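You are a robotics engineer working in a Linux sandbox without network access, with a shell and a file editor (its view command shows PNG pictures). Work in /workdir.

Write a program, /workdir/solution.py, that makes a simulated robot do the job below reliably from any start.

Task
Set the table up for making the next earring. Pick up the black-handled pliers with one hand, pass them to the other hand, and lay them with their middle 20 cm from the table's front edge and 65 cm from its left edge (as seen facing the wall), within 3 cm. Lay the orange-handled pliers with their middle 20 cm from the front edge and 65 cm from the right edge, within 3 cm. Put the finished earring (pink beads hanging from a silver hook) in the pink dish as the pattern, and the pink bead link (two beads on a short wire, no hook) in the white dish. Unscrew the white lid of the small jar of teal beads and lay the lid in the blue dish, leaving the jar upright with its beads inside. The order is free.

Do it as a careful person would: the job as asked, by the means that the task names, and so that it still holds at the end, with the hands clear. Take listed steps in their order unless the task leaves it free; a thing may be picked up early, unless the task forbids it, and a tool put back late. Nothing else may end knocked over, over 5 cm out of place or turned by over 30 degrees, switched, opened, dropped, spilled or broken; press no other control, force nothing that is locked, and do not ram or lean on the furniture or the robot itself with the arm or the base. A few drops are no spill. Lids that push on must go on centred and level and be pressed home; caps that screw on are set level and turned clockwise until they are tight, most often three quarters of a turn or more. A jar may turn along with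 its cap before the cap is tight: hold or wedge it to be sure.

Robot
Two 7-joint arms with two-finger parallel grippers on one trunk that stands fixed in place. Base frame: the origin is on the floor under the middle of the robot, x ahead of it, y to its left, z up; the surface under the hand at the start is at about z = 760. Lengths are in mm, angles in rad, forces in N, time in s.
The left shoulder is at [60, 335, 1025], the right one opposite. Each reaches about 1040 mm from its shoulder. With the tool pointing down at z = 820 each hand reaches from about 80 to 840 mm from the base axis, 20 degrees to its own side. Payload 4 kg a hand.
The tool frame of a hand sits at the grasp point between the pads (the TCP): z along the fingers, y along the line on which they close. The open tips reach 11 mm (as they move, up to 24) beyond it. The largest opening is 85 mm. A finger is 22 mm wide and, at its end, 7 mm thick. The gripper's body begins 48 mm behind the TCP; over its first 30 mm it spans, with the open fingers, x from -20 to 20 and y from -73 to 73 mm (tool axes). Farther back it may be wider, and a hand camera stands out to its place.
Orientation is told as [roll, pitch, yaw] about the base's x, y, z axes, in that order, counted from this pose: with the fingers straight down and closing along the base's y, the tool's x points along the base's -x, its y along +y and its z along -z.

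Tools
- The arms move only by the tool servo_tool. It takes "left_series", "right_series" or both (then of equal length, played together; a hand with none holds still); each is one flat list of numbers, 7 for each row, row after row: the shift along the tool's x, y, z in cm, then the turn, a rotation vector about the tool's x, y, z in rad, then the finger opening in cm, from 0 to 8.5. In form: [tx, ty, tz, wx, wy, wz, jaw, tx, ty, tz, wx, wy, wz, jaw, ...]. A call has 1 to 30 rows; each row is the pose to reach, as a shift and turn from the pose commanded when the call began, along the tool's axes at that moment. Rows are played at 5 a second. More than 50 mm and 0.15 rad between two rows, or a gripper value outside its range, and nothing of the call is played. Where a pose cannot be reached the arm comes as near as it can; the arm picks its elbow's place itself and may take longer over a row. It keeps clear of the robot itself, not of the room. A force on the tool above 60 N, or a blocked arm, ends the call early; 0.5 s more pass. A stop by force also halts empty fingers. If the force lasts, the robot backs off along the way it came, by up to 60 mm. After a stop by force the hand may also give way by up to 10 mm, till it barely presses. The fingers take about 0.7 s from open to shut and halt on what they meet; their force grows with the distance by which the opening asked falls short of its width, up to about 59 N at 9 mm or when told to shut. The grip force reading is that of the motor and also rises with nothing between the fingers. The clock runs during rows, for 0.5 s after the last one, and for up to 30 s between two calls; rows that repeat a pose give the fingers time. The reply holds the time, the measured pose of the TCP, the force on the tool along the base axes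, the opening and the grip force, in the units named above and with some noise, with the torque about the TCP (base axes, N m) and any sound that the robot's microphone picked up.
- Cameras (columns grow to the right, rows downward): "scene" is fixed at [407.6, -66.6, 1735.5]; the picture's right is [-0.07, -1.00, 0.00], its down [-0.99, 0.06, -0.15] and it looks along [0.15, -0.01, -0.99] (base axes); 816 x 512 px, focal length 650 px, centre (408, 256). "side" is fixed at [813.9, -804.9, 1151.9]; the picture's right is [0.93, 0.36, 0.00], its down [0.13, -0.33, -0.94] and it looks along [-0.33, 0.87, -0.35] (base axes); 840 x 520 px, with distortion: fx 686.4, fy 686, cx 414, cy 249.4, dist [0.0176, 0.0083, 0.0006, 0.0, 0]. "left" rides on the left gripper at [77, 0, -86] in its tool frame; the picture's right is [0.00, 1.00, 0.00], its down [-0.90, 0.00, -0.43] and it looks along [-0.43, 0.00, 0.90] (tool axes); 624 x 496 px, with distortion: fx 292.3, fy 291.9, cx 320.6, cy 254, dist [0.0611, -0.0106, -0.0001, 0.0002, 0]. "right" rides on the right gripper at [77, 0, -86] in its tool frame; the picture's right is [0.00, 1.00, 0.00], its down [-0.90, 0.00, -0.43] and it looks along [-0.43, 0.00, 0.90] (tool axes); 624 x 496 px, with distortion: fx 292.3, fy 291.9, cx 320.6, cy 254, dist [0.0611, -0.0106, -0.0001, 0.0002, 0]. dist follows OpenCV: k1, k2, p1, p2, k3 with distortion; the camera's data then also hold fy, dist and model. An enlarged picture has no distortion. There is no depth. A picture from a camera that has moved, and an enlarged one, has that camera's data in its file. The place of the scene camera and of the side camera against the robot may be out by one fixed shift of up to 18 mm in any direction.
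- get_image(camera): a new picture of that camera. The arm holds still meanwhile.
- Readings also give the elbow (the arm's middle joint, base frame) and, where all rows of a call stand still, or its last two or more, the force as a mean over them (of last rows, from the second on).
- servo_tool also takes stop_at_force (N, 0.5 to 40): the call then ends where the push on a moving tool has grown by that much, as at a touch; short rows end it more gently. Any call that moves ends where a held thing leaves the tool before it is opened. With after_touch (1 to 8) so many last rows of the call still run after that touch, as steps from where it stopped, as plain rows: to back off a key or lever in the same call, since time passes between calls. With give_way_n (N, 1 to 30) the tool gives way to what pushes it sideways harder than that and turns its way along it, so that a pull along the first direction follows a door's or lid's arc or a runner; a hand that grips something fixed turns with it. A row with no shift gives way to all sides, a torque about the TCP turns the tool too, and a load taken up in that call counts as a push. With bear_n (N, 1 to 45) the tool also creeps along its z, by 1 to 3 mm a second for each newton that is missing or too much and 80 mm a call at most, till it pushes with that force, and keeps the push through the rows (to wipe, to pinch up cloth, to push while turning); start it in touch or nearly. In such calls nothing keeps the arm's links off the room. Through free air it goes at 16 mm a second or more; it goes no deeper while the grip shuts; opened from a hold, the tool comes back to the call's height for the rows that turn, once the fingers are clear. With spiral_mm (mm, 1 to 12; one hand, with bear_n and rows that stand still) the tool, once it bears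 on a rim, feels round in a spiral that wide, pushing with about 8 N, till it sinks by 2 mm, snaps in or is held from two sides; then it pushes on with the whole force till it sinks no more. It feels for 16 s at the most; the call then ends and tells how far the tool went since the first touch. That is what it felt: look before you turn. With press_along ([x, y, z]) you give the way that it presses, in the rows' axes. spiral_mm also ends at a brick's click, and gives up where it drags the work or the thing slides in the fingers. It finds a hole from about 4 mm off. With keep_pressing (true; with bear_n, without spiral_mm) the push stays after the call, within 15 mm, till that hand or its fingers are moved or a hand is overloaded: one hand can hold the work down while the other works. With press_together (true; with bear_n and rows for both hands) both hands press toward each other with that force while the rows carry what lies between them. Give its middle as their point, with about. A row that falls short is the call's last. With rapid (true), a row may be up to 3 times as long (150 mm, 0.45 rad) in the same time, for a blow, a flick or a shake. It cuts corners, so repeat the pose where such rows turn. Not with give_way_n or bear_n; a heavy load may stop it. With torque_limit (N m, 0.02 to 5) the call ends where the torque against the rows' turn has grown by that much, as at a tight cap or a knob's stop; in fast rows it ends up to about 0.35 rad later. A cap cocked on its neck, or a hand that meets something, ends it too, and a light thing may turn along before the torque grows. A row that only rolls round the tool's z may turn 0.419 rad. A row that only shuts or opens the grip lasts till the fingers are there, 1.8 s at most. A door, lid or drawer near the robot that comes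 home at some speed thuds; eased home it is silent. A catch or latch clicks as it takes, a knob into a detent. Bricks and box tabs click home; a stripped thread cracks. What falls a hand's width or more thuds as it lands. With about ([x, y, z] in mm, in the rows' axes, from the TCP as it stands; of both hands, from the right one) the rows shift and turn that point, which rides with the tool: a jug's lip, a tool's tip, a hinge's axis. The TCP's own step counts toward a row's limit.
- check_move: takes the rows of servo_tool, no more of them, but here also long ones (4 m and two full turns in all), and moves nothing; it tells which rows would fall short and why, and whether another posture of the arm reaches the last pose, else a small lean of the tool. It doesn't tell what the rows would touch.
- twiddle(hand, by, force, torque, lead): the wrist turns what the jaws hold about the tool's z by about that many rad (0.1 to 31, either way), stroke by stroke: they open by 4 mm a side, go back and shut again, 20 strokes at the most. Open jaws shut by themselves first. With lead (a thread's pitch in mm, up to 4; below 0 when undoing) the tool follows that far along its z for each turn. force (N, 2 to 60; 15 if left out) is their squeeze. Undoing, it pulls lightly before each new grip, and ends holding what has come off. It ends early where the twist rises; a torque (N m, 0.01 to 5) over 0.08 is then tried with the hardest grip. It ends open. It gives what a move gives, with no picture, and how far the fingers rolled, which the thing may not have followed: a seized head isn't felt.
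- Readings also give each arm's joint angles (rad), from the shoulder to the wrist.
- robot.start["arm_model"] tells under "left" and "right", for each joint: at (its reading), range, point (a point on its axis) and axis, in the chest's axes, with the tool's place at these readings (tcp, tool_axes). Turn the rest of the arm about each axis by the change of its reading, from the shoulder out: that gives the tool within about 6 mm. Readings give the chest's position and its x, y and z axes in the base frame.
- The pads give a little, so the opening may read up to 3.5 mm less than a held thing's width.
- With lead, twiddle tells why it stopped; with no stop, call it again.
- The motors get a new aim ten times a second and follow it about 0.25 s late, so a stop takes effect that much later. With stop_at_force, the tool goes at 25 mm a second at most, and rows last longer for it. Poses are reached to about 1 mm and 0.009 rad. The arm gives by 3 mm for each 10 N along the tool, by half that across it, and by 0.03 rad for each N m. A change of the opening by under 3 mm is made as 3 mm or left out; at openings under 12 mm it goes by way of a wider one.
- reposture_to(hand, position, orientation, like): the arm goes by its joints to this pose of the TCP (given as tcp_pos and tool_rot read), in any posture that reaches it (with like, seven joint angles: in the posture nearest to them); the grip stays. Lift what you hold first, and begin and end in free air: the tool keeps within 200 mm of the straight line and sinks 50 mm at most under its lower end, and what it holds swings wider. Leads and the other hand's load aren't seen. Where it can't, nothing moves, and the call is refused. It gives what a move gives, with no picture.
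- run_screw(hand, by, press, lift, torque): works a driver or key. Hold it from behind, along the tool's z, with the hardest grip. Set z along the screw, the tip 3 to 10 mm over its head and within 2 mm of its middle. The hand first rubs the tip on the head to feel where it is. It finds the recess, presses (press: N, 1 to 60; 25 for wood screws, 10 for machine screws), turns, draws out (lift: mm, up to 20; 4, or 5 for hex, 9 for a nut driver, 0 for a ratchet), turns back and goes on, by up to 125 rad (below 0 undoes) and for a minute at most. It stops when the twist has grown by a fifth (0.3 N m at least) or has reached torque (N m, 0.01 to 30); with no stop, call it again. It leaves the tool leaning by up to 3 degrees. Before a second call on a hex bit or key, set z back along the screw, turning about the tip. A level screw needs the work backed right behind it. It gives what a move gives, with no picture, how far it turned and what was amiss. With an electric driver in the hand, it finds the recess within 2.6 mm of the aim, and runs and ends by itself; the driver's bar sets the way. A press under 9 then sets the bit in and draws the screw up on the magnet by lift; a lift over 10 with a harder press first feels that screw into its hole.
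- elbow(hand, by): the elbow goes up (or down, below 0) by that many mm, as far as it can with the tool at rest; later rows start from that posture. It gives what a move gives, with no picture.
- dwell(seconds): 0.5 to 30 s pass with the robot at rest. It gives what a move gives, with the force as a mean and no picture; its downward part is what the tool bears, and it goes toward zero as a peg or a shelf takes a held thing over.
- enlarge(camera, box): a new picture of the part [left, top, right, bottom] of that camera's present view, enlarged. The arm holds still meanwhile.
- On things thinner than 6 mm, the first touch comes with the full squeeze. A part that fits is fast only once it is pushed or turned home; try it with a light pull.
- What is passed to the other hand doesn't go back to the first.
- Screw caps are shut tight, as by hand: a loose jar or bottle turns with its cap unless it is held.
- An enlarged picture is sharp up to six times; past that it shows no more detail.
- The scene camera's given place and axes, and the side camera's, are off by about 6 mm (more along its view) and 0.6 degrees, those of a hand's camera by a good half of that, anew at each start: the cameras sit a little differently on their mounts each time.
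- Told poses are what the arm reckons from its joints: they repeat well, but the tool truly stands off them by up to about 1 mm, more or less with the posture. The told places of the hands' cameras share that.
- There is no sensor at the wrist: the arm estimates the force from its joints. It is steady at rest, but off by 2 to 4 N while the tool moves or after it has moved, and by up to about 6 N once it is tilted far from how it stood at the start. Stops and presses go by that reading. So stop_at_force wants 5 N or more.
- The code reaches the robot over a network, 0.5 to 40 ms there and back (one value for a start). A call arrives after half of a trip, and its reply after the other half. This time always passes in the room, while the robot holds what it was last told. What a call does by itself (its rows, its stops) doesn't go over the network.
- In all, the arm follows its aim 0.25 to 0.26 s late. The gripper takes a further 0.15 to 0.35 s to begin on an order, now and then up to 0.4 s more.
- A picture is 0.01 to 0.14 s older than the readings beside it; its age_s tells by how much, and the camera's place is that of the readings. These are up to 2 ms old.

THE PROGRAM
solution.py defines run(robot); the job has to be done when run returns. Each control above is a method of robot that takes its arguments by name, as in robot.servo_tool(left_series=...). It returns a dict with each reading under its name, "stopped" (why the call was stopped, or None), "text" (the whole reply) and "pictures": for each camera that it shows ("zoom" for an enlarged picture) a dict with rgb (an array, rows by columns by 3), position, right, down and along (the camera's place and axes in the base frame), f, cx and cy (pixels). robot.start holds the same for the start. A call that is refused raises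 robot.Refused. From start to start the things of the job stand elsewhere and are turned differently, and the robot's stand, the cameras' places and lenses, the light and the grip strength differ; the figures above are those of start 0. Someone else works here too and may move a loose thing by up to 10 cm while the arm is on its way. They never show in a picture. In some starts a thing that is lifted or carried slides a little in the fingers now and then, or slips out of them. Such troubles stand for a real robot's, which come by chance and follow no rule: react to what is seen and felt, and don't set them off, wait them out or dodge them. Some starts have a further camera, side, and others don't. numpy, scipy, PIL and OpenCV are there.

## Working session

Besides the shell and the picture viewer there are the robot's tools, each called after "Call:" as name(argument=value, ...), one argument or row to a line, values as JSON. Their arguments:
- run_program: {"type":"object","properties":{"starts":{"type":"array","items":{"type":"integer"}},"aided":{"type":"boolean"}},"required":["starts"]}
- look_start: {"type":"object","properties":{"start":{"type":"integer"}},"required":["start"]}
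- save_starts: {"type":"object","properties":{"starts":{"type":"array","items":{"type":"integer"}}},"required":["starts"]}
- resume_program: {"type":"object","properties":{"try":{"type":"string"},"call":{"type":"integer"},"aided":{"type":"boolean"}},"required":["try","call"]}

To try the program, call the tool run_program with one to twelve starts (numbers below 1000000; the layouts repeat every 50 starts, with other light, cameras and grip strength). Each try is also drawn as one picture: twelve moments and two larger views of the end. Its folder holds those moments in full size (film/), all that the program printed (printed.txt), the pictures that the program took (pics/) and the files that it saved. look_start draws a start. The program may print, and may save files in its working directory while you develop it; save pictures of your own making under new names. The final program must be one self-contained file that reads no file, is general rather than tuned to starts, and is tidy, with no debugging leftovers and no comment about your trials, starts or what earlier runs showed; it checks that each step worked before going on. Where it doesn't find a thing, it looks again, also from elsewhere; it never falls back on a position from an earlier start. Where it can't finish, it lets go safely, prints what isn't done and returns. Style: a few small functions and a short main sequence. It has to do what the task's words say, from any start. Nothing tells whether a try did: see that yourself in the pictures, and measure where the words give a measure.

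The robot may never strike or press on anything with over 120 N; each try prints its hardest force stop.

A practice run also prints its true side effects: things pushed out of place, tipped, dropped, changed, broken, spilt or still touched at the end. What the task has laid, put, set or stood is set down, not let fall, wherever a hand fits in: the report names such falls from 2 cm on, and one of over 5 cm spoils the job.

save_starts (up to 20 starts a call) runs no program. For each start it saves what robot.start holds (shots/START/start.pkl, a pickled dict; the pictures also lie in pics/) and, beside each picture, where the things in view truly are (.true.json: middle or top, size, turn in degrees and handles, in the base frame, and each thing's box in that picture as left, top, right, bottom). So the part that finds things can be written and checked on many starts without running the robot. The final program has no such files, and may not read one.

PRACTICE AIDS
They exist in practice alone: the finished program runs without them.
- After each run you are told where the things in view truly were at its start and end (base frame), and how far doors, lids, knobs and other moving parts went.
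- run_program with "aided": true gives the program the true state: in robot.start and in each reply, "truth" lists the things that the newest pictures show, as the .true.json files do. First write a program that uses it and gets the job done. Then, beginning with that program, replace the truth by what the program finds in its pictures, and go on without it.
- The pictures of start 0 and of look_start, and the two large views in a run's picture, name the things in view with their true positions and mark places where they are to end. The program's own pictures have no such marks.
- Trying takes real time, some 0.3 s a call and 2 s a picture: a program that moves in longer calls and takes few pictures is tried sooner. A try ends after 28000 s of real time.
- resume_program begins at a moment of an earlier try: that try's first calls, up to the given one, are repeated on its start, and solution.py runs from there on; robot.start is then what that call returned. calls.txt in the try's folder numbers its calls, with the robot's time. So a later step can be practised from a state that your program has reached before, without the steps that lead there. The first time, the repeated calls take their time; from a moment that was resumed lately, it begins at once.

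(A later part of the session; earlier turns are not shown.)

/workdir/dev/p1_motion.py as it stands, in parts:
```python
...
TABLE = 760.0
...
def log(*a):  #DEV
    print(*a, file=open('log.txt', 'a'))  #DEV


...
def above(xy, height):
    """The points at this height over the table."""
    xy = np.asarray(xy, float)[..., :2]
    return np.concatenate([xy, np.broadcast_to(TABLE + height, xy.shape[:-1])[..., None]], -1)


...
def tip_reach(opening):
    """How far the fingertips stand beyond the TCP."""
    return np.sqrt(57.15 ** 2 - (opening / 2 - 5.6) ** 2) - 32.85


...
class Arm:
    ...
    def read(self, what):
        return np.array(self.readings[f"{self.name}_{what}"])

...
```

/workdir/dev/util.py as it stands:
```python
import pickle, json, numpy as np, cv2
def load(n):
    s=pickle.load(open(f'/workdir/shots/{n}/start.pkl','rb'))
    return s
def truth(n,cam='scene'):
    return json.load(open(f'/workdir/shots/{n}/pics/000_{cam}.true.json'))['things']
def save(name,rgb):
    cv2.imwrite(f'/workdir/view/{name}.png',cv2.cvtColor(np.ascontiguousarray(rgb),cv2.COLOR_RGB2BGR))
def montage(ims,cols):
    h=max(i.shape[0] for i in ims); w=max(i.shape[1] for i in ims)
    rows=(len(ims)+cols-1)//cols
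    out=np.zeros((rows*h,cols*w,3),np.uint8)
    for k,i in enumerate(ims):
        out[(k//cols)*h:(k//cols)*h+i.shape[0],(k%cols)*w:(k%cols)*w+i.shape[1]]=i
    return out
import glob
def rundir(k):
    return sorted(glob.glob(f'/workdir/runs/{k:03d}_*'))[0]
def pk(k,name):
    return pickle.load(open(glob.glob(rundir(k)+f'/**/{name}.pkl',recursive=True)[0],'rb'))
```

Call:
run_program(
  starts=[1,2,5,7,11,19,23],
  aided=true,
)

```text
start 1: the program ran to its end; ended at 50 s after 68 calls; force stops 0; side effects: none; picture: runs/007_start1/film.png
truly, at the start (base frame, mm): flat-nose pliers middle [739.0, 86.0, 765.0], turned -90.0 degrees; work table top [650.0, 150.0, 760.0], turned -90.0 degrees; round-nose pliers middle [658.0, 74.0, 766.0], turned -90.0 degrees; sorting dish middle [521.0, -198.0, 772.0], turned 88.0 degrees; bead link middle [694.0, 246.0, 763.0], turned 114.0 degrees; sorting dish middle [573.0, -14.0, 772.0], turned 175.0 degrees; teal bead jar middle [480.0, -90.0, 789.0], turned -90.0 degrees; sorting dish middle [435.0, 249.0, 772.0], turned -96.0 degrees; jar lid middle [480.0, -90.0, 815.0], turned -90.0 degrees; ear hook middle [605.0, 226.0, 761.0], turned -29.0 degrees; ear hook middle [620.0, 169.0, 761.0], turned -166.0 degrees; ear hook middle [592.0, 305.0, 761.0], turned -35.0 degrees; round-nose pliers handle middle [632.0, 70.0, 766.0], turned to -0.0 degrees (shut 0.0, open 15.0); head pin middle [572.0, 364.0, 761.0], turned 164.0 degrees; head pin middle [589.0, 363.0, 761.0], turned -178.0 degrees; flat-nose pliers handle middle [734.0, 125.0, 764.0], turned to -0.0 degrees (shut 0.0, open 24.0)
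truly, at the end (base frame, mm): flat-nose pliers middle [739.0, 86.0, 765.0], turned -90.0 degrees; work table top [650.0, 150.0, 760.0], turned -90.0 degrees; round-nose pliers middle [658.0, 74.0, 766.0], turned -90.0 degrees; sorting dish middle [521.0, -198.0, 772.0], turned 88.0 degrees; sorting dish middle [573.0, -14.0, 772.0], turned 175.0 degrees; teal bead jar middle [480.0, -90.0, 789.0], turned -90.0 degrees; sorting dish middle [435.0, 249.0, 772.0], turned -96.0 degrees; jar lid middle [480.0, -90.0, 815.0], turned -90.0 degrees; round-nose pliers handle middle [632.0, 70.0, 766.0], turned to -0.0 degrees (shut 0.0, open 15.0); spacer bead middle [551.0, 253.0, 762.0], turned -39.0 degrees; kitchen scale tare button middle [524.0, 715.0, 779.0], slid to -0.0 (shut 0.0, open 2.0); spacer bead middle [554.0, 263.0, 762.0], turned 156.0 degrees; spacer bead middle [553.0, 272.0, 762.0], turned -4.0 degrees; steel bangle middle [650.0, -185.0, 762.0], turned -90.0 degrees; heart charm middle [750.0, -22.0, 770.0], turned 20.0 degrees; heart charm middle [753.0, 28.0, 770.0], turned 25.0 degrees
truly, parts that move: round-nose pliers handle turns from 0 (shut) to 15 (open) degrees: -0 at the start, -0 to -0 on the way, -0 at the end; flat-nose pliers handle turns from 0 (shut) to 24 (open) degrees: -0 at the start, -0 to -0 on the way, -0 at the end; kitchen scale tare button slides from 0 (shut) to 2 (open) mm: -0 at the start, -0 to -0 on the way, -0 at the end; cleaner start key slides from 0 (shut) to 2 (open) mm: -0 at the start, -0 to -0 on the way, -0 at the end; cleaner time key slides from 0 (shut) to 2 (open) mm: -0 at the start, -0 to -0 on the way, -0 at the end; bead drop turns from -125 (shut) to 125 (open) degrees: -101.7 at the start, -101.7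 to -101.7 on the way, -101.7 at the end; pin end turns from 0 (shut) to 85 (open) degrees: -0 at the start, -0 to -0 on the way, -0 at the end; pin end turns from 0 (shut) to 85 (open) degrees: 0 at the start, 0 to 0 on the way, 0 at the end

start 2: the program ran to its end; ended at 51 s after 68 calls; force stops 0; side effects: none; picture: runs/007_start2/film.png
truly, at the start (base frame, mm): flat-nose pliers middle [739.0, -14.0, 765.0], turned -90.0 degrees; work table top [650.0, 50.0, 760.0], turned -90.0 degrees; round-nose pliers middle [557.0, -52.0, 766.0], turned -90.0 degrees; sorting dish middle [512.0, -313.0, 772.0], turned 108.0 degrees; bead link middle [694.0, 146.0, 763.0], turned 114.0 degrees; sorting dish middle [632.0, -64.0, 772.0], turned 172.0 degrees; teal bead jar middle [480.0, -190.0, 789.0], turned -90.0 degrees; sorting dish middle [524.0, 77.0, 772.0], turned 8.0 degrees; ear hook middle [593.0, 205.0, 761.0], turned -35.0 degrees; jar lid middle [480.0, -190.0, 815.0], turned -90.0 degrees; ear hook middle [605.0, 126.0, 761.0], turned -29.0 degrees; ear hook middle [633.0, 187.0, 761.0], turned -151.0 degrees; ear hook middle [637.0, 191.0, 761.0], turned -1.0 degrees; ear hook middle [621.0, 100.0, 761.0], turned -5.0 degrees; ear hook middle [620.0, 95.0, 761.0], turned -92.0 degrees; ear hook middle [621.0, 69.0, 761.0], turned 9.0 degrees
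truly, at the end (base frame, mm): flat-nose pliers middle [739.0, -14.0, 765.0], turned -90.0 degrees; work table top [650.0, 50.0, 760.0], turned -90.0 degrees; round-nose pliers middle [557.0, -52.0, 766.0], turned -90.0 degrees; sorting dish middle [512.0, -313.0, 772.0], turned 108.0 degrees; bead link middle [694.0, 146.0, 763.0], turned 114.0 degrees; sorting dish middle [632.0, -64.0, 772.0], turned 172.0 degrees; teal bead jar middle [480.0, -190.0, 789.0], turned -90.0 degrees; sorting dish middle [524.0, 77.0, 772.0], turned 8.0 degrees; jar lid middle [480.0, -190.0, 815.0], turned -90.0 degrees; round-nose pliers handle middle [532.0, -55.0, 766.0], turned to -0.0 degrees (shut 0.0, open 15.0); ear hook middle [620.0, 69.0, 761.0], turned -166.0 degrees; spacer bead middle [554.0, 144.0, 762.0], turned -131.0 degrees; ear hook middle [620.0, 95.0, 761.0], turned -92.0 degrees; spacer bead middle [551.0, 153.0, 762.0], turned -39.0 degrees; ear hook middle [621.0, 100.0, 761.0], turned -5.0 degrees; spacer bead middle [554.0, 162.0, 762.0], turned 156.0 degrees
truly, parts that move: round-nose pliers handle turns from 0 (shut) to 15 (open) degrees: -0 at the start, -0 to -0 on the way, -0 at the end; kitchen scale tare button slides from 0 (shut) to 2 (open) mm: -0 at the start, -0 to -0 on the way, -0 at the end; cleaner time key slides from 0 (shut) to 2 (open) mm: -0 at the start, -0 to -0 on the way, -0 at the end; cleaner start key slides from 0 (shut) to 2 (open) mm: -0 at the start, -0 to -0 on the way, -0 at the end; flat-nose pliers handle turns from 0 (shut) to 24 (open) degrees: -0 at the start, -0 to -0 on the way, -0 at the end; pin end turns from 0 (shut) to 85 (open) degrees: -0 at the start, -0 to -0 on the way, -0 at the end; pin end turns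 from 0 (shut) to 85 (open) degrees: 0 at the start, 0 to 0 on the way, 0 at the end; pin end turns from 0 (shut) to 85 (open) degrees: 0 at the start, 0 to 0 on the way, 0 at the end

start 5: the program ran to its end; ended at 49 s after 68 calls; force stops 0; side effects: none; picture: runs/007_start5/film.png
truly, at the start (base frame, mm): flat-nose pliers middle [739.0, 36.0, 765.0], turned -90.0 degrees; work table top [650.0, 100.0, 760.0], turned -90.0 degrees; round-nose pliers middle [535.0, 14.0, 766.0], turned -90.0 degrees; bead earring middle [490.0, 92.0, 761.0], turned 169.0 degrees; sorting dish middle [710.0, -160.0, 772.0], turned -90.0 degrees; bead link middle [694.0, 196.0, 763.0], turned 114.0 degrees; sorting dish middle [389.0, -142.0, 772.0], turned 117.0 degrees; teal bead jar middle [480.0, -140.0, 789.0], turned -90.0 degrees; sorting dish middle [370.0, 34.0, 772.0], turned 43.0 degrees; jar lid middle [480.0, -140.0, 815.0], turned -90.0 degrees; brass bangle middle [620.0, -320.0, 762.0], turned -90.0 degrees; steel bangle middle [650.0, -235.0, 762.0], turned -90.0 degrees; ear hook middle [593.0, 255.0, 761.0], turned -35.0 degrees; head pin middle [568.0, 314.0, 761.0], turned 160.0 degrees; head pin middle [572.0, 314.0, 761.0], turned 164.0 degrees; head pin middle [576.0, 313.0, 761.0], turned 169.0 degrees
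truly, at the end (base frame, mm): flat-nose pliers middle [739.0, 36.0, 765.0], turned -90.0 degrees; work table top [650.0, 100.0, 760.0], turned -90.0 degrees; round-nose pliers middle [535.0, 14.0, 766.0], turned -90.0 degrees; bead earring middle [490.0, 92.0, 761.0], turned 169.0 degrees; sorting dish middle [710.0, -160.0, 772.0], turned -90.0 degrees; bead link middle [694.0, 196.0, 763.0], turned 114.0 degrees; sorting dish middle [389.0, -142.0, 772.0], turned 117.0 degrees; teal bead jar middle [480.0, -140.0, 789.0], turned -90.0 degrees; sorting dish middle [370.0, 34.0, 772.0], turned 43.0 degrees; jar lid middle [480.0, -140.0, 815.0], turned -90.0 degrees; round-nose pliers handle middle [509.0, 10.0, 766.0], turned to -0.0 degrees (shut 0.0, open 15.0); bead drop middle [504.0, 96.0, 763.0], turned to -101.7 degrees (shut -125.0, open 125.0); ear hook middle [621.0, 119.0, 761.0], turned 9.0 degrees; kitchen scale tare button middle [524.0, 665.0, 779.0], slid to -0.0 (shut 0.0, open 2.0); ear hook middle [620.0, 145.0, 761.0], turned -92.0 degrees; ear hook middle [621.0, 150.0, 761.0], turned -5.0 degrees
truly, parts that move: kitchen scale tare button slides from 0 (shut) to 2 (open) mm: -0 at the start, -0 to -0 on the way, -0 at the end; round-nose pliers handle turns from 0 (shut) to 15 (open) degrees: -0 at the start, -0 to -0 on the way, -0 at the end; flat-nose pliers handle turns from 0 (shut) to 24 (open) degrees: -0 at the start, -0 to -0 on the way, -0 at the end; pin end turns from 0 (shut) to 85 (open) degrees: -0 at the start, -0 to -0 on the way, -0 at the end; pin end turns from 0 (shut) to 85 (open) degrees: 0 at the start, 0 to 0 on the way, 0 at the end; bead drop turns from -125 (shut) to 125 (open) degrees: -101.7 at the start,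 -101.7 to -101.7 on the way, -101.7 at the end

start 7: the program ran to its end; ended at 50 s after 68 calls; force stops 0; side effects: none; picture: runs/007_start7/film.png
truly, at the start (base frame, mm): flat-nose pliers middle [739.0, 86.0, 765.0], turned -90.0 degrees; work table top [650.0, 150.0, 760.0], turned -90.0 degrees; round-nose pliers middle [662.0, 32.0, 766.0], turned -90.0 degrees; bead earring middle [910.0, 265.0, 761.0], turned -48.0 degrees; sorting dish middle [710.0, -110.0, 772.0], turned -90.0 degrees; bead link middle [694.0, 246.0, 763.0], turned 114.0 degrees; sorting dish middle [438.0, -184.0, 772.0], turned 7.0 degrees; teal bead jar middle [480.0, -90.0, 789.0], turned -90.0 degrees; sorting dish middle [453.0, 181.0, 772.0], turned -7.0 degrees; jar lid middle [480.0, -90.0, 815.0], turned -90.0 degrees; steel bangle middle [650.0, -185.0, 762.0], turned -90.0 degrees; brass bangle middle [620.0, -270.0, 762.0], turned -90.0 degrees; sponge middle [580.0, -380.0, 776.0]; gift box lid middle [770.0, -210.0, 781.0], turned -90.0 degrees; round-nose pliers handle middle [636.0, 28.0, 766.0], turned to -0.0 degrees (shut 0.0, open 15.0); ear hook middle [605.0, 226.0, 761.0], turned -29.0 degrees
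truly, at the end (base frame, mm): flat-nose pliers middle [739.0, 86.0, 765.0], turned -90.0 degrees; work table top [650.0, 150.0, 760.0], turned -90.0 degrees; round-nose pliers middle [662.0, 32.0, 766.0], turned -90.0 degrees; bead earring middle [910.0, 265.0, 761.0], turned -48.0 degrees; sorting dish middle [710.0, -110.0, 772.0], turned -90.0 degrees; bead link middle [694.0, 246.0, 763.0], turned 114.0 degrees; sorting dish middle [438.0, -184.0, 772.0], turned 7.0 degrees; teal bead jar middle [480.0, -90.0, 789.0], turned -90.0 degrees; sorting dish middle [453.0, 181.0, 772.0], turned -7.0 degrees; jar lid middle [480.0, -90.0, 815.0], turned -90.0 degrees; round-nose pliers handle middle [636.0, 28.0, 766.0], turned to -0.0 degrees (shut 0.0, open 15.0); ear hook middle [620.0, 169.0, 761.0], turned -166.0 degrees; spacer bead middle [554.0, 244.0, 762.0], turned -131.0 degrees; ear hook middle [620.0, 195.0, 761.0], turned -92.0 degrees; spacer bead middle [551.0, 253.0, 762.0], turned -39.0 degrees; ear hook middle [621.0, 200.0, 761.0], turned -5.0 degrees
truly, parts that move: round-nose pliers handle turns from 0 (shut) to 15 (open) degrees: -0 at the start, -0 to -0 on the way, -0 at the end; kitchen scale tare button slides from 0 (shut) to 2 (open) mm: -0 at the start, -0 to -0 on the way, -0 at the end; flat-nose pliers handle turns from 0 (shut) to 24 (open) degrees: -0 at the start, -0 to -0 on the way, -0 at the end; bead drop turns from -125 (shut) to 125 (open) degrees: -101.7 at the start, -101.7 to -101.7 on the way, -101.7 at the end; pin end turns from 0 (shut) to 85 (open) degrees: -0 at the start, -0 to -0 on the way, -0 at the end; pin end turns from 0 (shut) to 85 (open) degrees: 0 at the start, 0 to 0 on the way, 0 at the end; pin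 end turns from 0 (shut) to 85 (open) degrees: 0 at the start, 0 to 0 on the way, 0 at the end; pin end turns from 0 (shut) to 85 (open) degrees: 0 at the start, 0 to 0 on the way, 0 at the end

start 11: the program ran to its end; ended at 48 s after 68 calls; force stops 0; side effects: none; picture: runs/007_start11/film.png
truly, at the start (base frame, mm): flat-nose pliers middle [839.0, 86.0, 765.0], turned -90.0 degrees; work table top [750.0, 150.0, 760.0], turned -90.0 degrees; round-nose pliers middle [749.0, 48.0, 766.0], turned -90.0 degrees; sorting dish middle [810.0, -110.0, 772.0], turned -90.0 degrees; bead link middle [794.0, 246.0, 763.0], turned 114.0 degrees; sorting dish middle [593.0, -217.0, 772.0], turned -156.0 degrees; teal bead jar middle [580.0, -90.0, 789.0], turned -90.0 degrees; sorting dish middle [522.0, 5.0, 772.0], turned 91.0 degrees; jar lid middle [580.0, -90.0, 815.0], turned -90.0 degrees; ear hook middle [705.0, 226.0, 761.0], turned -29.0 degrees; steel bangle middle [750.0, -185.0, 762.0], turned -90.0 degrees; brass bangle middle [720.0, -270.0, 762.0], turned -90.0 degrees; ear hook middle [720.0, 195.0, 761.0], turned -92.0 degrees; ear hook middle [737.0, 291.0, 761.0], turned -1.0 degrees; ear hook middle [720.0, 169.0, 761.0], turned -166.0 degrees; sponge middle [680.0, -380.0, 776.0]
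truly, at the end (base frame, mm): flat-nose pliers middle [839.0, 86.0, 765.0], turned -90.0 degrees; work table top [750.0, 150.0, 760.0], turned -90.0 degrees; round-nose pliers middle [749.0, 48.0, 766.0], turned -90.0 degrees; sorting dish middle [810.0, -110.0, 772.0], turned -90.0 degrees; bead link middle [794.0, 246.0, 763.0], turned 114.0 degrees; sorting dish middle [593.0, -217.0, 772.0], turned -156.0 degrees; teal bead jar middle [580.0, -90.0, 789.0], turned -90.0 degrees; sorting dish middle [522.0, 5.0, 772.0], turned 91.0 degrees; jar lid middle [580.0, -90.0, 815.0], turned -90.0 degrees; round-nose pliers handle middle [723.0, 44.0, 766.0], turned to -0.0 degrees (shut 0.0, open 15.0); steel bangle middle [750.0, -185.0, 762.0], turned -90.0 degrees; kitchen scale tare button middle [624.0, 715.0, 779.0], slid to -0.0 (shut 0.0, open 2.0); heart charm middle [850.0, -22.0, 770.0], turned 20.0 degrees; heart charm middle [853.0, 28.0, 770.0], turned 25.0 degrees; flat-nose pliers handle middle [834.0, 125.0, 764.0], turned to -0.0 degrees (shut 0.0, open 24.0); brass bangle middle [720.0, -270.0, 762.0], turned -90.0 degrees
truly, parts that move: round-nose pliers handle turns from 0 (shut) to 15 (open) degrees: -0 at the start, -0 to -0 on the way, -0 at the end; kitchen scale tare button slides from 0 (shut) to 2 (open) mm: -0 at the start, -0 to -0 on the way, -0 at the end; cleaner start key slides from 0 (shut) to 2 (open) mm: -0 at the start, -0 to -0 on the way, -0 at the end; bead drop turns from -125 (shut) to 125 (open) degrees: -101.7 at the start, -101.7 to -101.7 on the way, -101.7 at the end; flat-nose pliers handle turns from 0 (shut) to 24 (open) degrees: -0 at the start, -0 to -0 on the way, -0 at the end; pin end turns from 0 (shut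) to 85 (open) degrees: -0 at the start, -0 to -0 on the way, 0 at the end; hook eye turns from 0 (shut) to 70 (open) degrees: -0 at the start, -0 to -0 on the way, -0 at the end

start 19: the program ran to its end; ended at 50 s after 68 calls; force stops 0; side effects: none; picture: runs/007_start19/film.png
truly, at the start (base frame, mm): flat-nose pliers middle [739.0, 36.0, 765.0], turned -90.0 degrees; work table top [650.0, 100.0, 760.0], turned -90.0 degrees; round-nose pliers middle [570.0, -17.0, 766.0], turned -90.0 degrees; sorting dish middle [889.0, -283.0, 772.0], turned -7.0 degrees; bead link middle [694.0, 196.0, 763.0], turned 114.0 degrees; sorting dish middle [600.0, -150.0, 772.0], turned -90.0 degrees; teal bead jar middle [480.0, -140.0, 789.0], turned -90.0 degrees; sorting dish middle [469.0, 191.0, 772.0], turned 95.0 degrees; jar lid middle [480.0, -140.0, 815.0], turned -90.0 degrees; steel bangle middle [650.0, -235.0, 762.0], turned -90.0 degrees; round-nose pliers handle middle [544.0, -21.0, 766.0], turned to -0.0 degrees (shut 0.0, open 15.0); brass bangle middle [620.0, -320.0, 762.0], turned -90.0 degrees; ear hook middle [605.0, 176.0, 761.0], turned -29.0 degrees; ear hook middle [621.0, 150.0, 761.0], turned -5.0 degrees; ear hook middle [620.0, 145.0, 761.0], turned -92.0 degrees; ear hook middle [621.0, 119.0, 761.0], turned 9.0 degrees
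truly, at the end (base frame, mm): flat-nose pliers middle [739.0, 36.0, 765.0], turned -90.0 degrees; work table top [650.0, 100.0, 760.0], turned -90.0 degrees; round-nose pliers middle [570.0, -17.0, 766.0], turned -90.0 degrees; sorting dish middle [889.0, -283.0, 772.0], turned -7.0 degrees; bead link middle [694.0, 196.0, 763.0], turned 114.0 degrees; sorting dish middle [600.0, -150.0, 772.0], turned -90.0 degrees; teal bead jar middle [480.0, -140.0, 789.0], turned -90.0 degrees; sorting dish middle [469.0, 191.0, 772.0], turned 95.0 degrees; jar lid middle [480.0, -140.0, 815.0], turned -90.0 degrees; round-nose pliers handle middle [544.0, -21.0, 766.0], turned to -0.0 degrees (shut 0.0, open 15.0); kitchen scale tare button middle [524.0, 665.0, 779.0], slid to -0.0 (shut 0.0, open 2.0); spacer bead middle [551.0, 203.0, 762.0], turned -39.0 degrees; spacer bead middle [554.0, 212.0, 762.0], turned 156.0 degrees; spacer bead middle [553.0, 222.0, 762.0], turned -4.0 degrees; steel bangle middle [650.0, -235.0, 762.0], turned -90.0 degrees; kitchen scale middle [610.0, 720.0, 769.0], turned -90.0 degrees
truly, parts that move: round-nose pliers handle turns from 0 (shut) to 15 (open) degrees: -0 at the start, -0 to -0 on the way, -0 at the end; kitchen scale tare button slides from 0 (shut) to 2 (open) mm: -0 at the start, -0 to -0 on the way, -0 at the end; cleaner time key slides from 0 (shut) to 2 (open) mm: -0 at the start, -0 to -0 on the way, -0 at the end; cleaner start key slides from 0 (shut) to 2 (open) mm: -0 at the start, -0 to -0 on the way, -0 at the end; flat-nose pliers handle turns from 0 (shut) to 24 (open) degrees: -0 at the start, -0 to -0 on the way, -0 at the end; bead drop turns from -125 (shut) to 125 (open) degrees: -101.7 at the start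, -101.7 to -101.7 on the way, -101.7 at the end; pin end turns from 0 (shut) to 85 (open) degrees: -0 at the start, -0 to -0 on the way, -0 at the end; pin end turns from 0 (shut) to 85 (open) degrees: 0 at the start, 0 to 0 on the way, 0 at the end

start 23: the program ran to its end; ended at 49 s after 68 calls; force stops 0; side effects: none; picture: runs/007_start23/film.png
truly, at the start (base frame, mm): flat-nose pliers middle [789.0, 36.0, 765.0], turned -90.0 degrees; work table top [700.0, 100.0, 760.0], turned -90.0 degrees; round-nose pliers middle [635.0, 24.0, 766.0], turned -90.0 degrees; bead earring middle [934.0, 48.0, 761.0], turned -174.0 degrees; sorting dish middle [760.0, -160.0, 772.0], turned -90.0 degrees; bead link middle [744.0, 196.0, 763.0], turned 114.0 degrees; sorting dish middle [618.0, -133.0, 772.0], turned -173.0 degrees; teal bead jar middle [530.0, -140.0, 789.0], turned -90.0 degrees; sorting dish middle [514.0, 90.0, 772.0], turned 93.0 degrees; jar lid middle [530.0, -140.0, 815.0], turned -90.0 degrees; brass bangle middle [670.0, -320.0, 762.0], turned -90.0 degrees; sponge middle [630.0, -430.0, 776.0]; steel bangle middle [700.0, -235.0, 762.0], turned -90.0 degrees; ear hook middle [655.0, 176.0, 761.0], turned -29.0 degrees; ear hook middle [643.0, 255.0, 761.0], turned -35.0 degrees; round-nose pliers handle middle [609.0, 20.0, 766.0], turned to -0.0 degrees (shut 0.0, open 15.0)
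truly, at the end (base frame, mm): flat-nose pliers middle [789.0, 36.0, 765.0], turned -90.0 degrees; work table top [700.0, 100.0, 760.0], turned -90.0 degrees; round-nose pliers middle [635.0, 24.0, 766.0], turned -90.0 degrees; bead earring middle [934.0, 48.0, 761.0], turned -174.0 degrees; sorting dish middle [760.0, -160.0, 772.0], turned -90.0 degrees; bead link middle [744.0, 196.0, 763.0], turned 114.0 degrees; sorting dish middle [618.0, -133.0, 772.0], turned -173.0 degrees; teal bead jar middle [530.0, -140.0, 789.0], turned -90.0 degrees; sorting dish middle [514.0, 90.0, 772.0], turned 93.0 degrees; jar lid middle [530.0, -140.0, 815.0], turned -90.0 degrees; round-nose pliers handle middle [609.0, 20.0, 766.0], turned to -0.0 degrees (shut 0.0, open 15.0); ear hook middle [671.0, 119.0, 761.0], turned 9.0 degrees; ear hook middle [670.0, 119.0, 761.0], turned -166.0 degrees; spacer bead middle [604.0, 194.0, 762.0], turned -131.0 degrees; ear hook middle [670.0, 145.0, 761.0], turned -92.0 degrees; spacer bead middle [601.0, 203.0, 762.0], turned -39.0 degrees
truly, parts that move: round-nose pliers handle turns from 0 (shut) to 15 (open) degrees: -0 at the start, -0 to -0 on the way, -0 at the end; kitchen scale tare button slides from 0 (shut) to 2 (open) mm: -0 at the start, -0 to -0 on the way, -0 at the end; cleaner start key slides from 0 (shut) to 2 (open) mm: -0 at the start, -0 to -0 on the way, -0 at the end; flat-nose pliers handle turns from 0 (shut) to 24 (open) degrees: -0 at the start, -0 to -0 on the way, -0 at the end; bead drop turns from -125 (shut) to 125 (open) degrees: -101.7 at the start, -101.7 to -101.7 on the way, -101.7 at the end; pin end turns from 0 (shut) to 85 (open) degrees: -0 at the start, -0 to -0 on the way, -0 at the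 end; pin end turns from 0 (shut) to 85 (open) degrees: 0 at the start, 0 to 0 on the way, 0 at the end; pin end turns from 0 (shut) to 85 (open) degrees: 0 at the start, 0 to 0 on the way, 0 at the end
```

```bash
cd /workdir; grep -hE "check|repos|bead" runs/007*/log.txt | cut -c1-200 | head -30
```

```text
check left left hand would fall short: row 8, 9, 10, 11, 12, 13, 14, 15, 16 (row 8: joint 6, 7 at its end (1 is at the shoulder); short by 23.0 mm and 0.122 rad; another posture of the arm reaches the
check right right hand would fall short: row 9, 10, 11, 12, 13, 14, 15, 16 (row 9: joint 6, 7 at its end (1 is at the shoulder); short by 14.0 mm and 0.087 rad; another posture of the arm reaches the 
[('bead drop', [823.0, 103.0, 763.0]), ('bead earring', [813.0, 113.0, 761.0])]
check left left hand would fall short: row 8, 9, 10, 11, 12, 13, 14, 15, 16 (row 8: joint 6, 7 at its end (1 is at the shoulder); short by 20.0 mm and 0.122 rad; another posture of the arm reaches the
check right right hand would fall short: row 9, 10, 11, 12, 13, 14, 15, 16 (row 9: joint 6, 7 at its end (1 is at the shoulder); short by 20.0 mm and 0.122 rad; another posture of the arm reaches the 
[('bead drop', [835.0, 191.0, 763.0]), ('bead earring', [841.0, 204.0, 761.0])]
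check left left hand would fall short: row 8, 9, 10, 11, 12, 13, 14, 15, 16 (row 8: joint 6, 7 at its end (1 is at the shoulder); short by 5.0 mm and 0.017 rad; another posture of the arm reaches the 
check right right hand would fall short: row 8, 9, 10, 11, 12, 13, 14, 15, 16 (row 8: joint 6, 7 at its end (1 is at the shoulder); short by 3.0 mm and 0.017 rad; another posture of the arm reaches th
[('bead drop', [848.0, 106.0, 763.0]), ('bead earring', [841.0, 94.0, 761.0])]
check left left hand would fall short: row 8, 9, 10, 11, 12, 13, 14, 15, 16 (row 8: joint 6, 7 at its end (1 is at the shoulder); short by 23.0 mm and 0.122 rad; another posture of the arm reaches the
check right right hand would fall short: row 9, 10, 11, 12, 13, 14, 15, 16 (row 9: joint 6, 7 at its end (1 is at the shoulder); short by 17.0 mm and 0.122 rad; another posture of the arm reaches the 
[('bead drop', [879.0, -59.0, 761.0]), ('bead earring', [879.0, -59.0, 761.0])]
check left left hand would fall short: row 8, 9, 10, 11, 12, 13, 14, 15, 16 (row 8: joint 6, 7 at its end (1 is at the shoulder); short by 10.0 mm and 0.052 rad; another posture of the arm reaches the
check right right hand would fall short: row 8, 9, 10, 11, 12, 13, 14, 15, 16 (row 8: joint 6, 7 at its end (1 is at the shoulder); short by 7.0 mm and 0.052 rad; another posture of the arm reaches th
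[('bead drop', [945.0, 57.0, 763.0]), ('bead earring', [934.0, 48.0, 761.0])]
check left left hand would fall short: row 7, 8, 9, 10, 11, 12, 13, 14, 15, 16 (row 7: joint 6, 7 at its end (1 is at the shoulder); short by 11.0 mm and 0.07 rad; another posture of the arm reaches t
check right right hand would fall short: row 8, 9, 10, 11, 12, 13, 14, 15, 16 (row 8: joint 6, 7 at its end (1 is at the shoulder); short by 6.0 mm and 0.052 rad; another posture of the arm reaches th
[('bead drop', [490.0, 92.0, 761.0]), ('bead earring', [490.0, 92.0, 761.0])]
check left left hand would fall short: row 8, 9, 10, 11, 12, 13, 14, 15, 16 (row 8: joint 6, 7 at its end (1 is at the shoulder); short by 11.0 mm and 0.052 rad; another posture of the arm reaches the
check right right hand would fall short: row 8, 9, 10, 11, 12, 13, 14, 15, 16 (row 8: joint 6, 7 at its end (1 is at the shoulder); short by 4.0 mm and 0.035 rad; another posture of the arm reaches th
[('bead drop', [896.0, 270.0, 763.0]), ('bead earring', [910.0, 265.0, 761.0])]
```

```bash
cd /workdir/dev; cat >> util.py <<'E'
def gathered():
    out={}
    for f in sorted(glob.glob('/workdir/runs/00[67]_*/data.pkl')):
        d,T=pickle.load(open(f,'rb'))
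        for p in d.values(): p['rgb']=cv2.imdecode(p['rgb'],1)
        out[int(f.split('start')[1].split('/')[0])]=(d,T)
    return dict(sorted(out.items()))
def small(i,f): return cv2.resize(i,None,fx=f,fy=f,interpolation=cv2.INTER_AREA)
E
python3 -c "
from util import *
G=gathered()
save('a',montage([small(d['earring_z']['rgb'],.62) for d,T in G.values()],4))
save('b',montage([small(d[k]['rgb'],.31) for d,T in G.values() for k in ('corner_left','corner_right','finger_left-1','finger_right1')],8))
save('c',montage([small(d[k]['rgb'],.62) for d,T in G.values() for k in ('jar',)],4))
"
```

```text
(no output)
```

View /workdir/view/a.png

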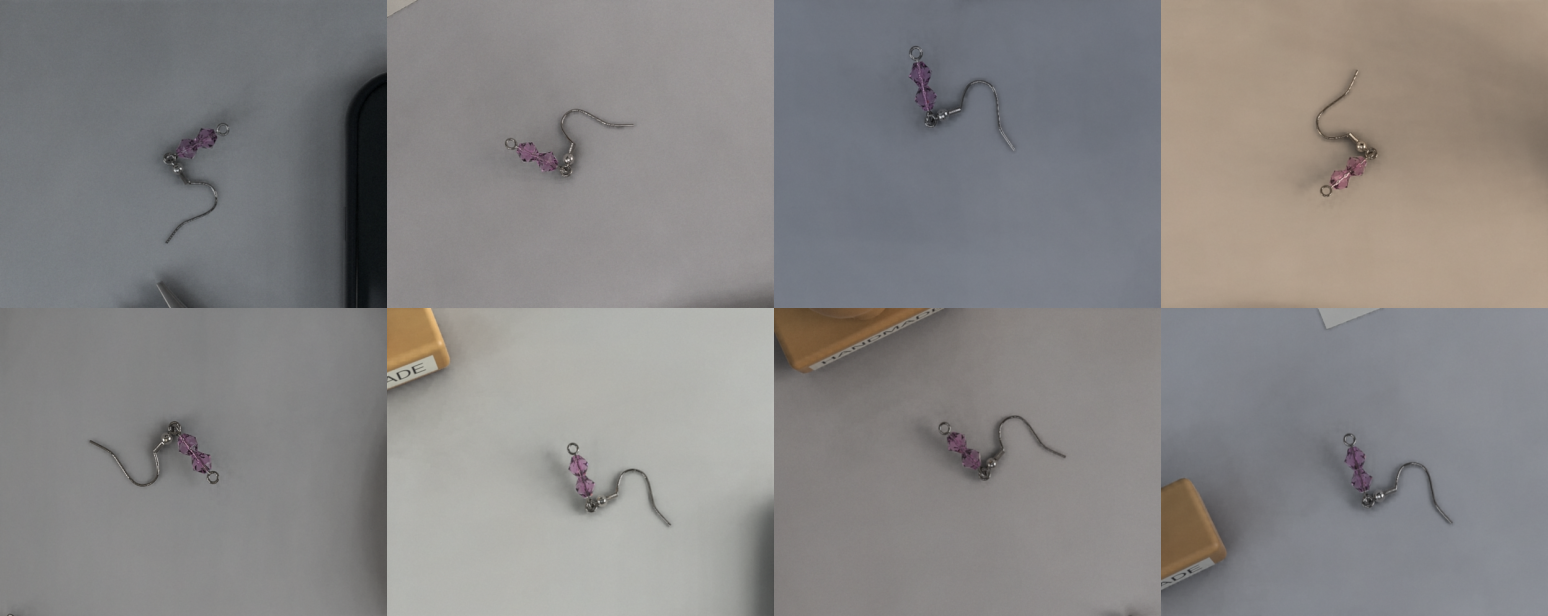

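View /workdir/view/b.png

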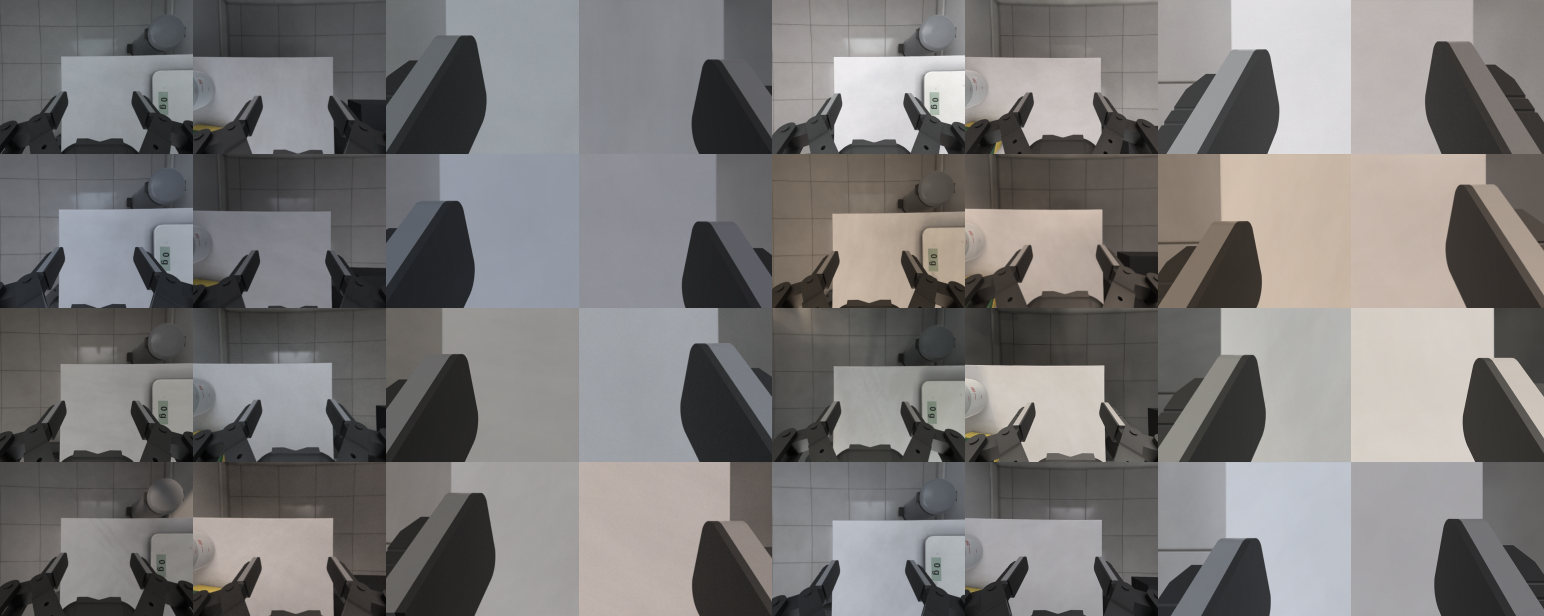

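View /workdir/view/c.png

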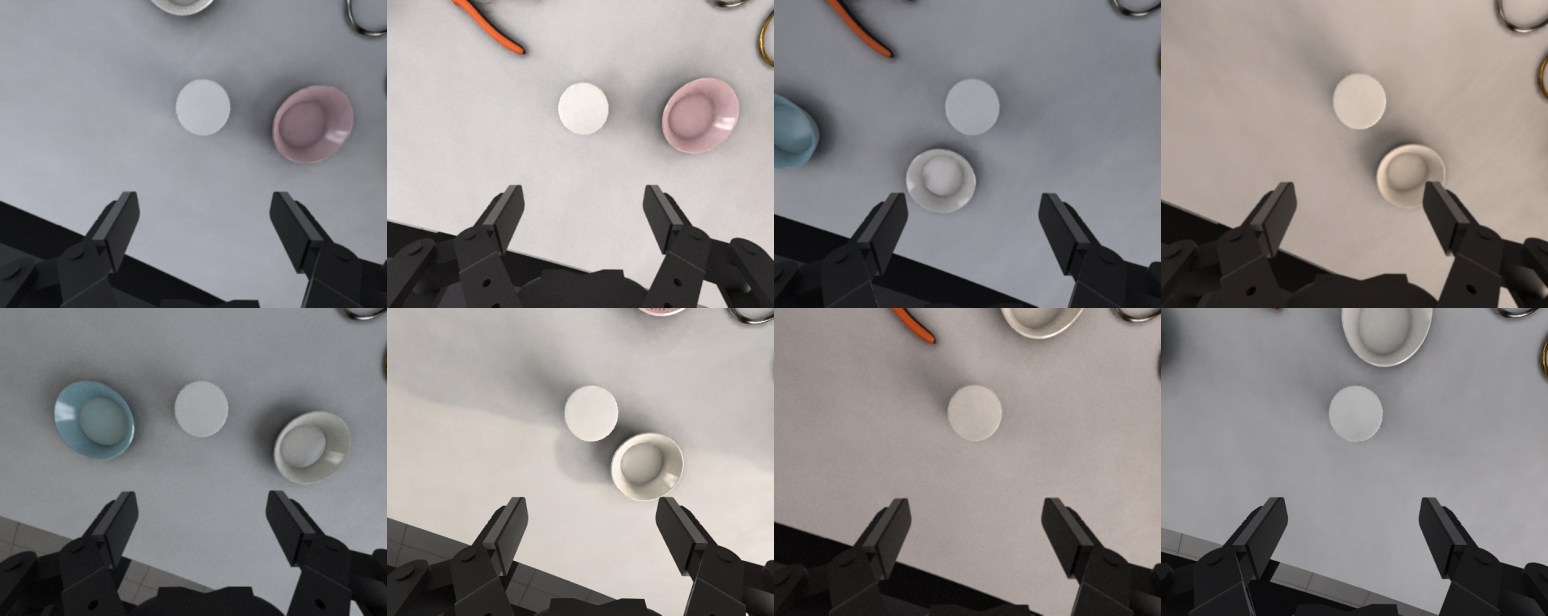

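```bash
cd /workdir/dev; cat > p2_vision.py <<'E'


# ---------------------------------------------------------------- pictures

def project(picture, points):
    """Pixel (column, row) of base-frame points."""
    rays = points - picture["position"]
    flat = np.stack([rays @ picture["right"], rays @ picture["down"]], -1)
    flat /= np.maximum(rays @ picture["along"], 1.0)[..., None]
    k1, k2 = picture.get("dist", (0, 0))[:2]
    r2 = np.minimum((flat ** 2).sum(-1, keepdims=True), 3.0)
    focal = [picture["f"], picture.get("fy", picture["f"])]
    return flat * (1 + k1 * r2 + k2 * r2 ** 2) * focal + [picture["cx"] - 0.5, picture["cy"] - 0.5]


def remount(picture, mount):
    """The picture with its camera shifted along its own axes and rolled by `mount`."""
    axes = np.stack([picture["right"], picture["down"], picture["along"]], 1)
    right, down, _ = (axes @ Rotation.from_euler("z", mount[3]).as_matrix()).T
    return dict(picture, position=picture["position"] + axes @ mount[:3], right=right, down=down)


def hand_boxes(opening):
    """The hand as boxes (x, y, z ranges) in the tool frame, from the fingertips back."""
    tip, half = tip_reach(opening), opening / 2
    finger = [[(-11, 11), (half, half + 7), (tip - 38, tip)],
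              [(-8, 8), (half + 7, half + 14), (tip - 38, tip - 6)],
              [(-19, 19), (half, half + 31), (tip - 62, tip - 38)]]
    mirrored = [[x, (-y[1], -y[0]), z] for x, y, z in finger]
    body = [[(-19, 19), (-72, 72), (-103, tip - 62)], [(-54, 38), (-38, 38), (-230, -85)],
            [(38, 99), (-15, 15), (-125, -84)], [(38, 81), (-47, 47), (-166, -140)]]
    return np.array(finger + mirrored + body, float)


def box_points(boxes, count):
    return np.array([list(itertools.product(*np.linspace(b[:, 0], b[:, 1], count, axis=1))) for b in boxes])


def past_hand(picture, position, axes, opening):
    """Mask of the pixels that the camera's own hand leaves free."""
    free = np.ones(picture["rgb"].shape[:2], np.uint8)
    boxes = hand_boxes(opening)[:7] + [-1.0, 1.0]
    for points in project(picture, position + box_points(boxes, 4) @ axes.T):
        cv2.fillConvexPoly(free, cv2.convexHull(points.astype(np.int32)), 0)
    return free


def pad_outline(opening, side):
    """The rounded end of a pad's inner face, in the tool frame."""
    arc = np.linspace(0, np.pi, 40)
    x = PAD_CORNER * np.cos(arc) + np.sign(np.cos(arc)) * (11 - PAD_CORNER)
    z = tip_reach(opening) - PAD_CORNER * (1 - np.sin(arc))
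    return np.stack([x, np.full(40, side * opening / 2), z], 1)


def pad_pixels(picture, side):
    """Pixels of the dark pad face in an enlarged picture of a fingertip."""
    grey = cv2.GaussianBlur(picture["rgb"].mean(2), (0, 0), 1.2)
    dark, light = np.percentile(grey, [4, 75])
    labels, _ = ndimage.label(ndimage.binary_opening(grey < dark + 0.4 * (light - dark), iterations=3))
    sizes = np.bincount(labels.ravel())[1:]
    return np.argwhere(labels == 1 + np.argmax(sizes))[:, ::-1]


def fit_mount(pictures, position, axes, opening):
    """The camera's correction that puts both fingertips where they are seen."""
    def extremes(pixels, side):
        return np.array([pixels[:, 1].min(), (side * pixels[:, 0]).min()])

    seen = {side: extremes(pad_pixels(p, side), side) - 0.5 for side, p in pictures.items()}

    def errors(mount):
        return np.concatenate([
            extremes(project(remount(p, mount), position + pad_outline(opening, side) @ axes.T), side) - seen[side]
            for side, p in pictures.items()])

    return least_squares(errors, np.zeros(4), x_scale=[1, 1, 1, 0.01]).x


class View:
    """A square of one level over the table as seen from above: rows run along x, columns along y.

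    `tone` holds the logarithm of each colour against that of the bare table."""

    def __init__(self, picture, centre, radius, cell, height):
        steps = np.arange(-radius, radius + cell / 2, cell)
        self.cell, self.corner = cell, np.asarray(centre[:2]) - radius
        self.xy = centre[:2] + np.stack(np.meshgrid(steps, steps, indexing="ij"), -1)
        pixels = project(picture, above(self.xy, height)).astype(np.float32)
        free = picture.get("free", np.ones(picture["rgb"].shape[:2], np.uint8))
        self.valid = cv2.remap(free, pixels, None, cv2.INTER_NEAREST) > 0
        shrink = picture["f"] * cell / (picture["position"][2] - TABLE)
        rgb = cv2.GaussianBlur(picture["rgb"].astype(np.float32), (0, 0), max(0.4 * shrink, 0.5))
        self.tone = np.log(cv2.remap(rgb, pixels, None, cv2.INTER_LINEAR, borderMode=cv2.BORDER_REPLICATE) + 8)
        self.tone -= table_tone(picture["rgb"][free > 0])
        self.tone[~self.valid] = 0

    def mix(self, red, green, blue):
        return self.tone @ np.float32([red, green, blue])

    def sample(self, image, xy):
        index = np.moveaxis((xy - self.corner) / self.cell, -1, 0)
        return ndimage.map_coordinates(image, index, order=1, mode="nearest")

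    def near(self, xy, radius):
        return np.linalg.norm(self.xy - xy[:2], axis=-1) < radius


def table_tone(pixels):
    """The table is the commonest of the brighter colours."""
    tones = np.log(pixels.reshape(-1, 3)[::7].astype(np.float32) + 8)
    grey = tones.mean(1)
    return np.median(tones[grey > np.percentile(grey, 40)], 0)
E
cat > t1.py <<'E'
from util import *
exec(open('p1_motion.py').read()+open('p2_vision.py').read())
G=gathered()
def beadc(p,c):
    v=View(p,np.array(c,float),20,.1,3); m=v.mix(.5,-1,.5)>.12
    m=ndimage.binary_opening(m,iterations=3)
    return v.xy[m].mean(0)
for PAD_CORNER in (2.,4.,6.):
    E=[];E0=[];E1=[]
    for n,(d,T) in G.items():
        M={}
        for h in ('left','right'):
            f={s:d['finger_%s%d'%(h,s)] for s in (-1,1)}
            M[h]=fit_mount(f,f[1]['tcp'],f[1]['axes'],f[1]['opening'])
        c=T['bead link'][0]['centre']
        e=beadc(remount(d['link_z'],M['left']),c)-c[:2]; e0=beadc(d['link_z'],c)-c[:2]; e1=beadc(remount(d['link'],M['left']),c)-c[:2]
        E.append(e);E0.append(e0);E1.append(e1-e)
        if PAD_CORNER==4: print(n,np.round(M['left'],3),np.round(M['right'],3),np.round(e,2),np.round(e0,1))
    print(PAD_CORNER,np.mean(E,0),np.std(E,0),np.mean(E0,0),np.std(E0,0),'full-zoom',np.mean(E1,0),np.std(E1,0))
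PAD_CORNER=4.
d,T=G[16]; ims=[]
f={s:d['finger_left%d'%s] for s in (-1,1)}; M=fit_mount(f,f[1]['tcp'],f[1]['axes'],f[1]['opening'])
for s,p in f.items():
    im=p['rgb'].copy()
    for u,v in project(remount(p,M),p['tcp']+pad_outline(p['opening'],s)@p['axes'].T): cv2.circle(im,(int(round(u)),int(round(v))),1,(255,0,0),-1)
    ims.append(im)
p=remount(d['black'],M); fr=past_hand(p,p['tcp'],p['axes'],p['opening']); im=p['rgb'].copy(); im[fr==0,0]=160; ims.append(im)
save('a',montage(ims,3))
E
python3 t1.py
```

```text
2.0 [ 1.25374825 -0.08499401] [1.32860761 1.11376825] [ 0.72944873 -0.3077848 ] [3.58399748 1.68996403] full-zoom [-0.1014702  -0.17909434] [0.0181146  0.17049445]
1 [2.150e-01 3.383e+00 6.000e-02 3.000e-03] [-3.33  -1.16   3.062 -0.   ] [-0.85 -0.72] [ 2.4 -0.8]
2 [-2.806 -0.018 -4.04   0.005] [ 9.8400e-01  2.7700e-01 -1.0506e+01 -2.0000e-03] [ 2.8  -0.94] [ 1. -3.]
5 [-4.090e-01  2.469e+00  8.992e+00  1.000e-03] [-6.940e-01 -2.577e+00  4.170e+00 -3.000e-03] [1.71 0.11] [ 6.5 -1.3]
7 [ 9.630e-01 -3.634e+00 -3.758e+00  3.000e-03] [-3.180e-01  4.341e+00 -3.570e-01  3.000e-03] [0.03 1.57] [-4.2  3.3]
11 [ 1.445  1.332  1.716 -0.   ] [-1.339  3.061  0.903  0.008] [ 0.73 -1.46] [ 2.7 -0.2]
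16 [ 1.663e+00 -5.850e-01 -9.278e+00 -3.000e-03] [-3.427e+00  3.470e-01  1.209e+00  2.000e-03] [-1.27 -1.  ] [-4.   0.8]
19 [-0.739  3.783 -2.773 -0.004] [-3.047e+00 -1.107e+00  3.980e+00  2.000e-03] [0.95 1.14] [ 3.5 -0.5]
23 [-3.001e+00 -4.607e+00  2.766e+00  3.000e-03] [ 3.637e+00 -2.990e-01  4.366e+00 -1.000e-03] [2.16 1.32] [-2.1 -0.8]
4.0 [0.78062436 0.00188798] [1.33703889 1.12094729] [ 0.72944873 -0.3077848 ] [3.58399748 1.68996403] full-zoom [-0.10609125 -0.18065494] [0.01876554 0.17099105]
6.0 [0.30972683 0.08837372] [1.34652687 1.12754032] [ 0.72944873 -0.3077848 ] [3.58399748 1.68996403] full-zoom [-0.10448597 -0.18005415] [0.01755028 0.17485194]
```

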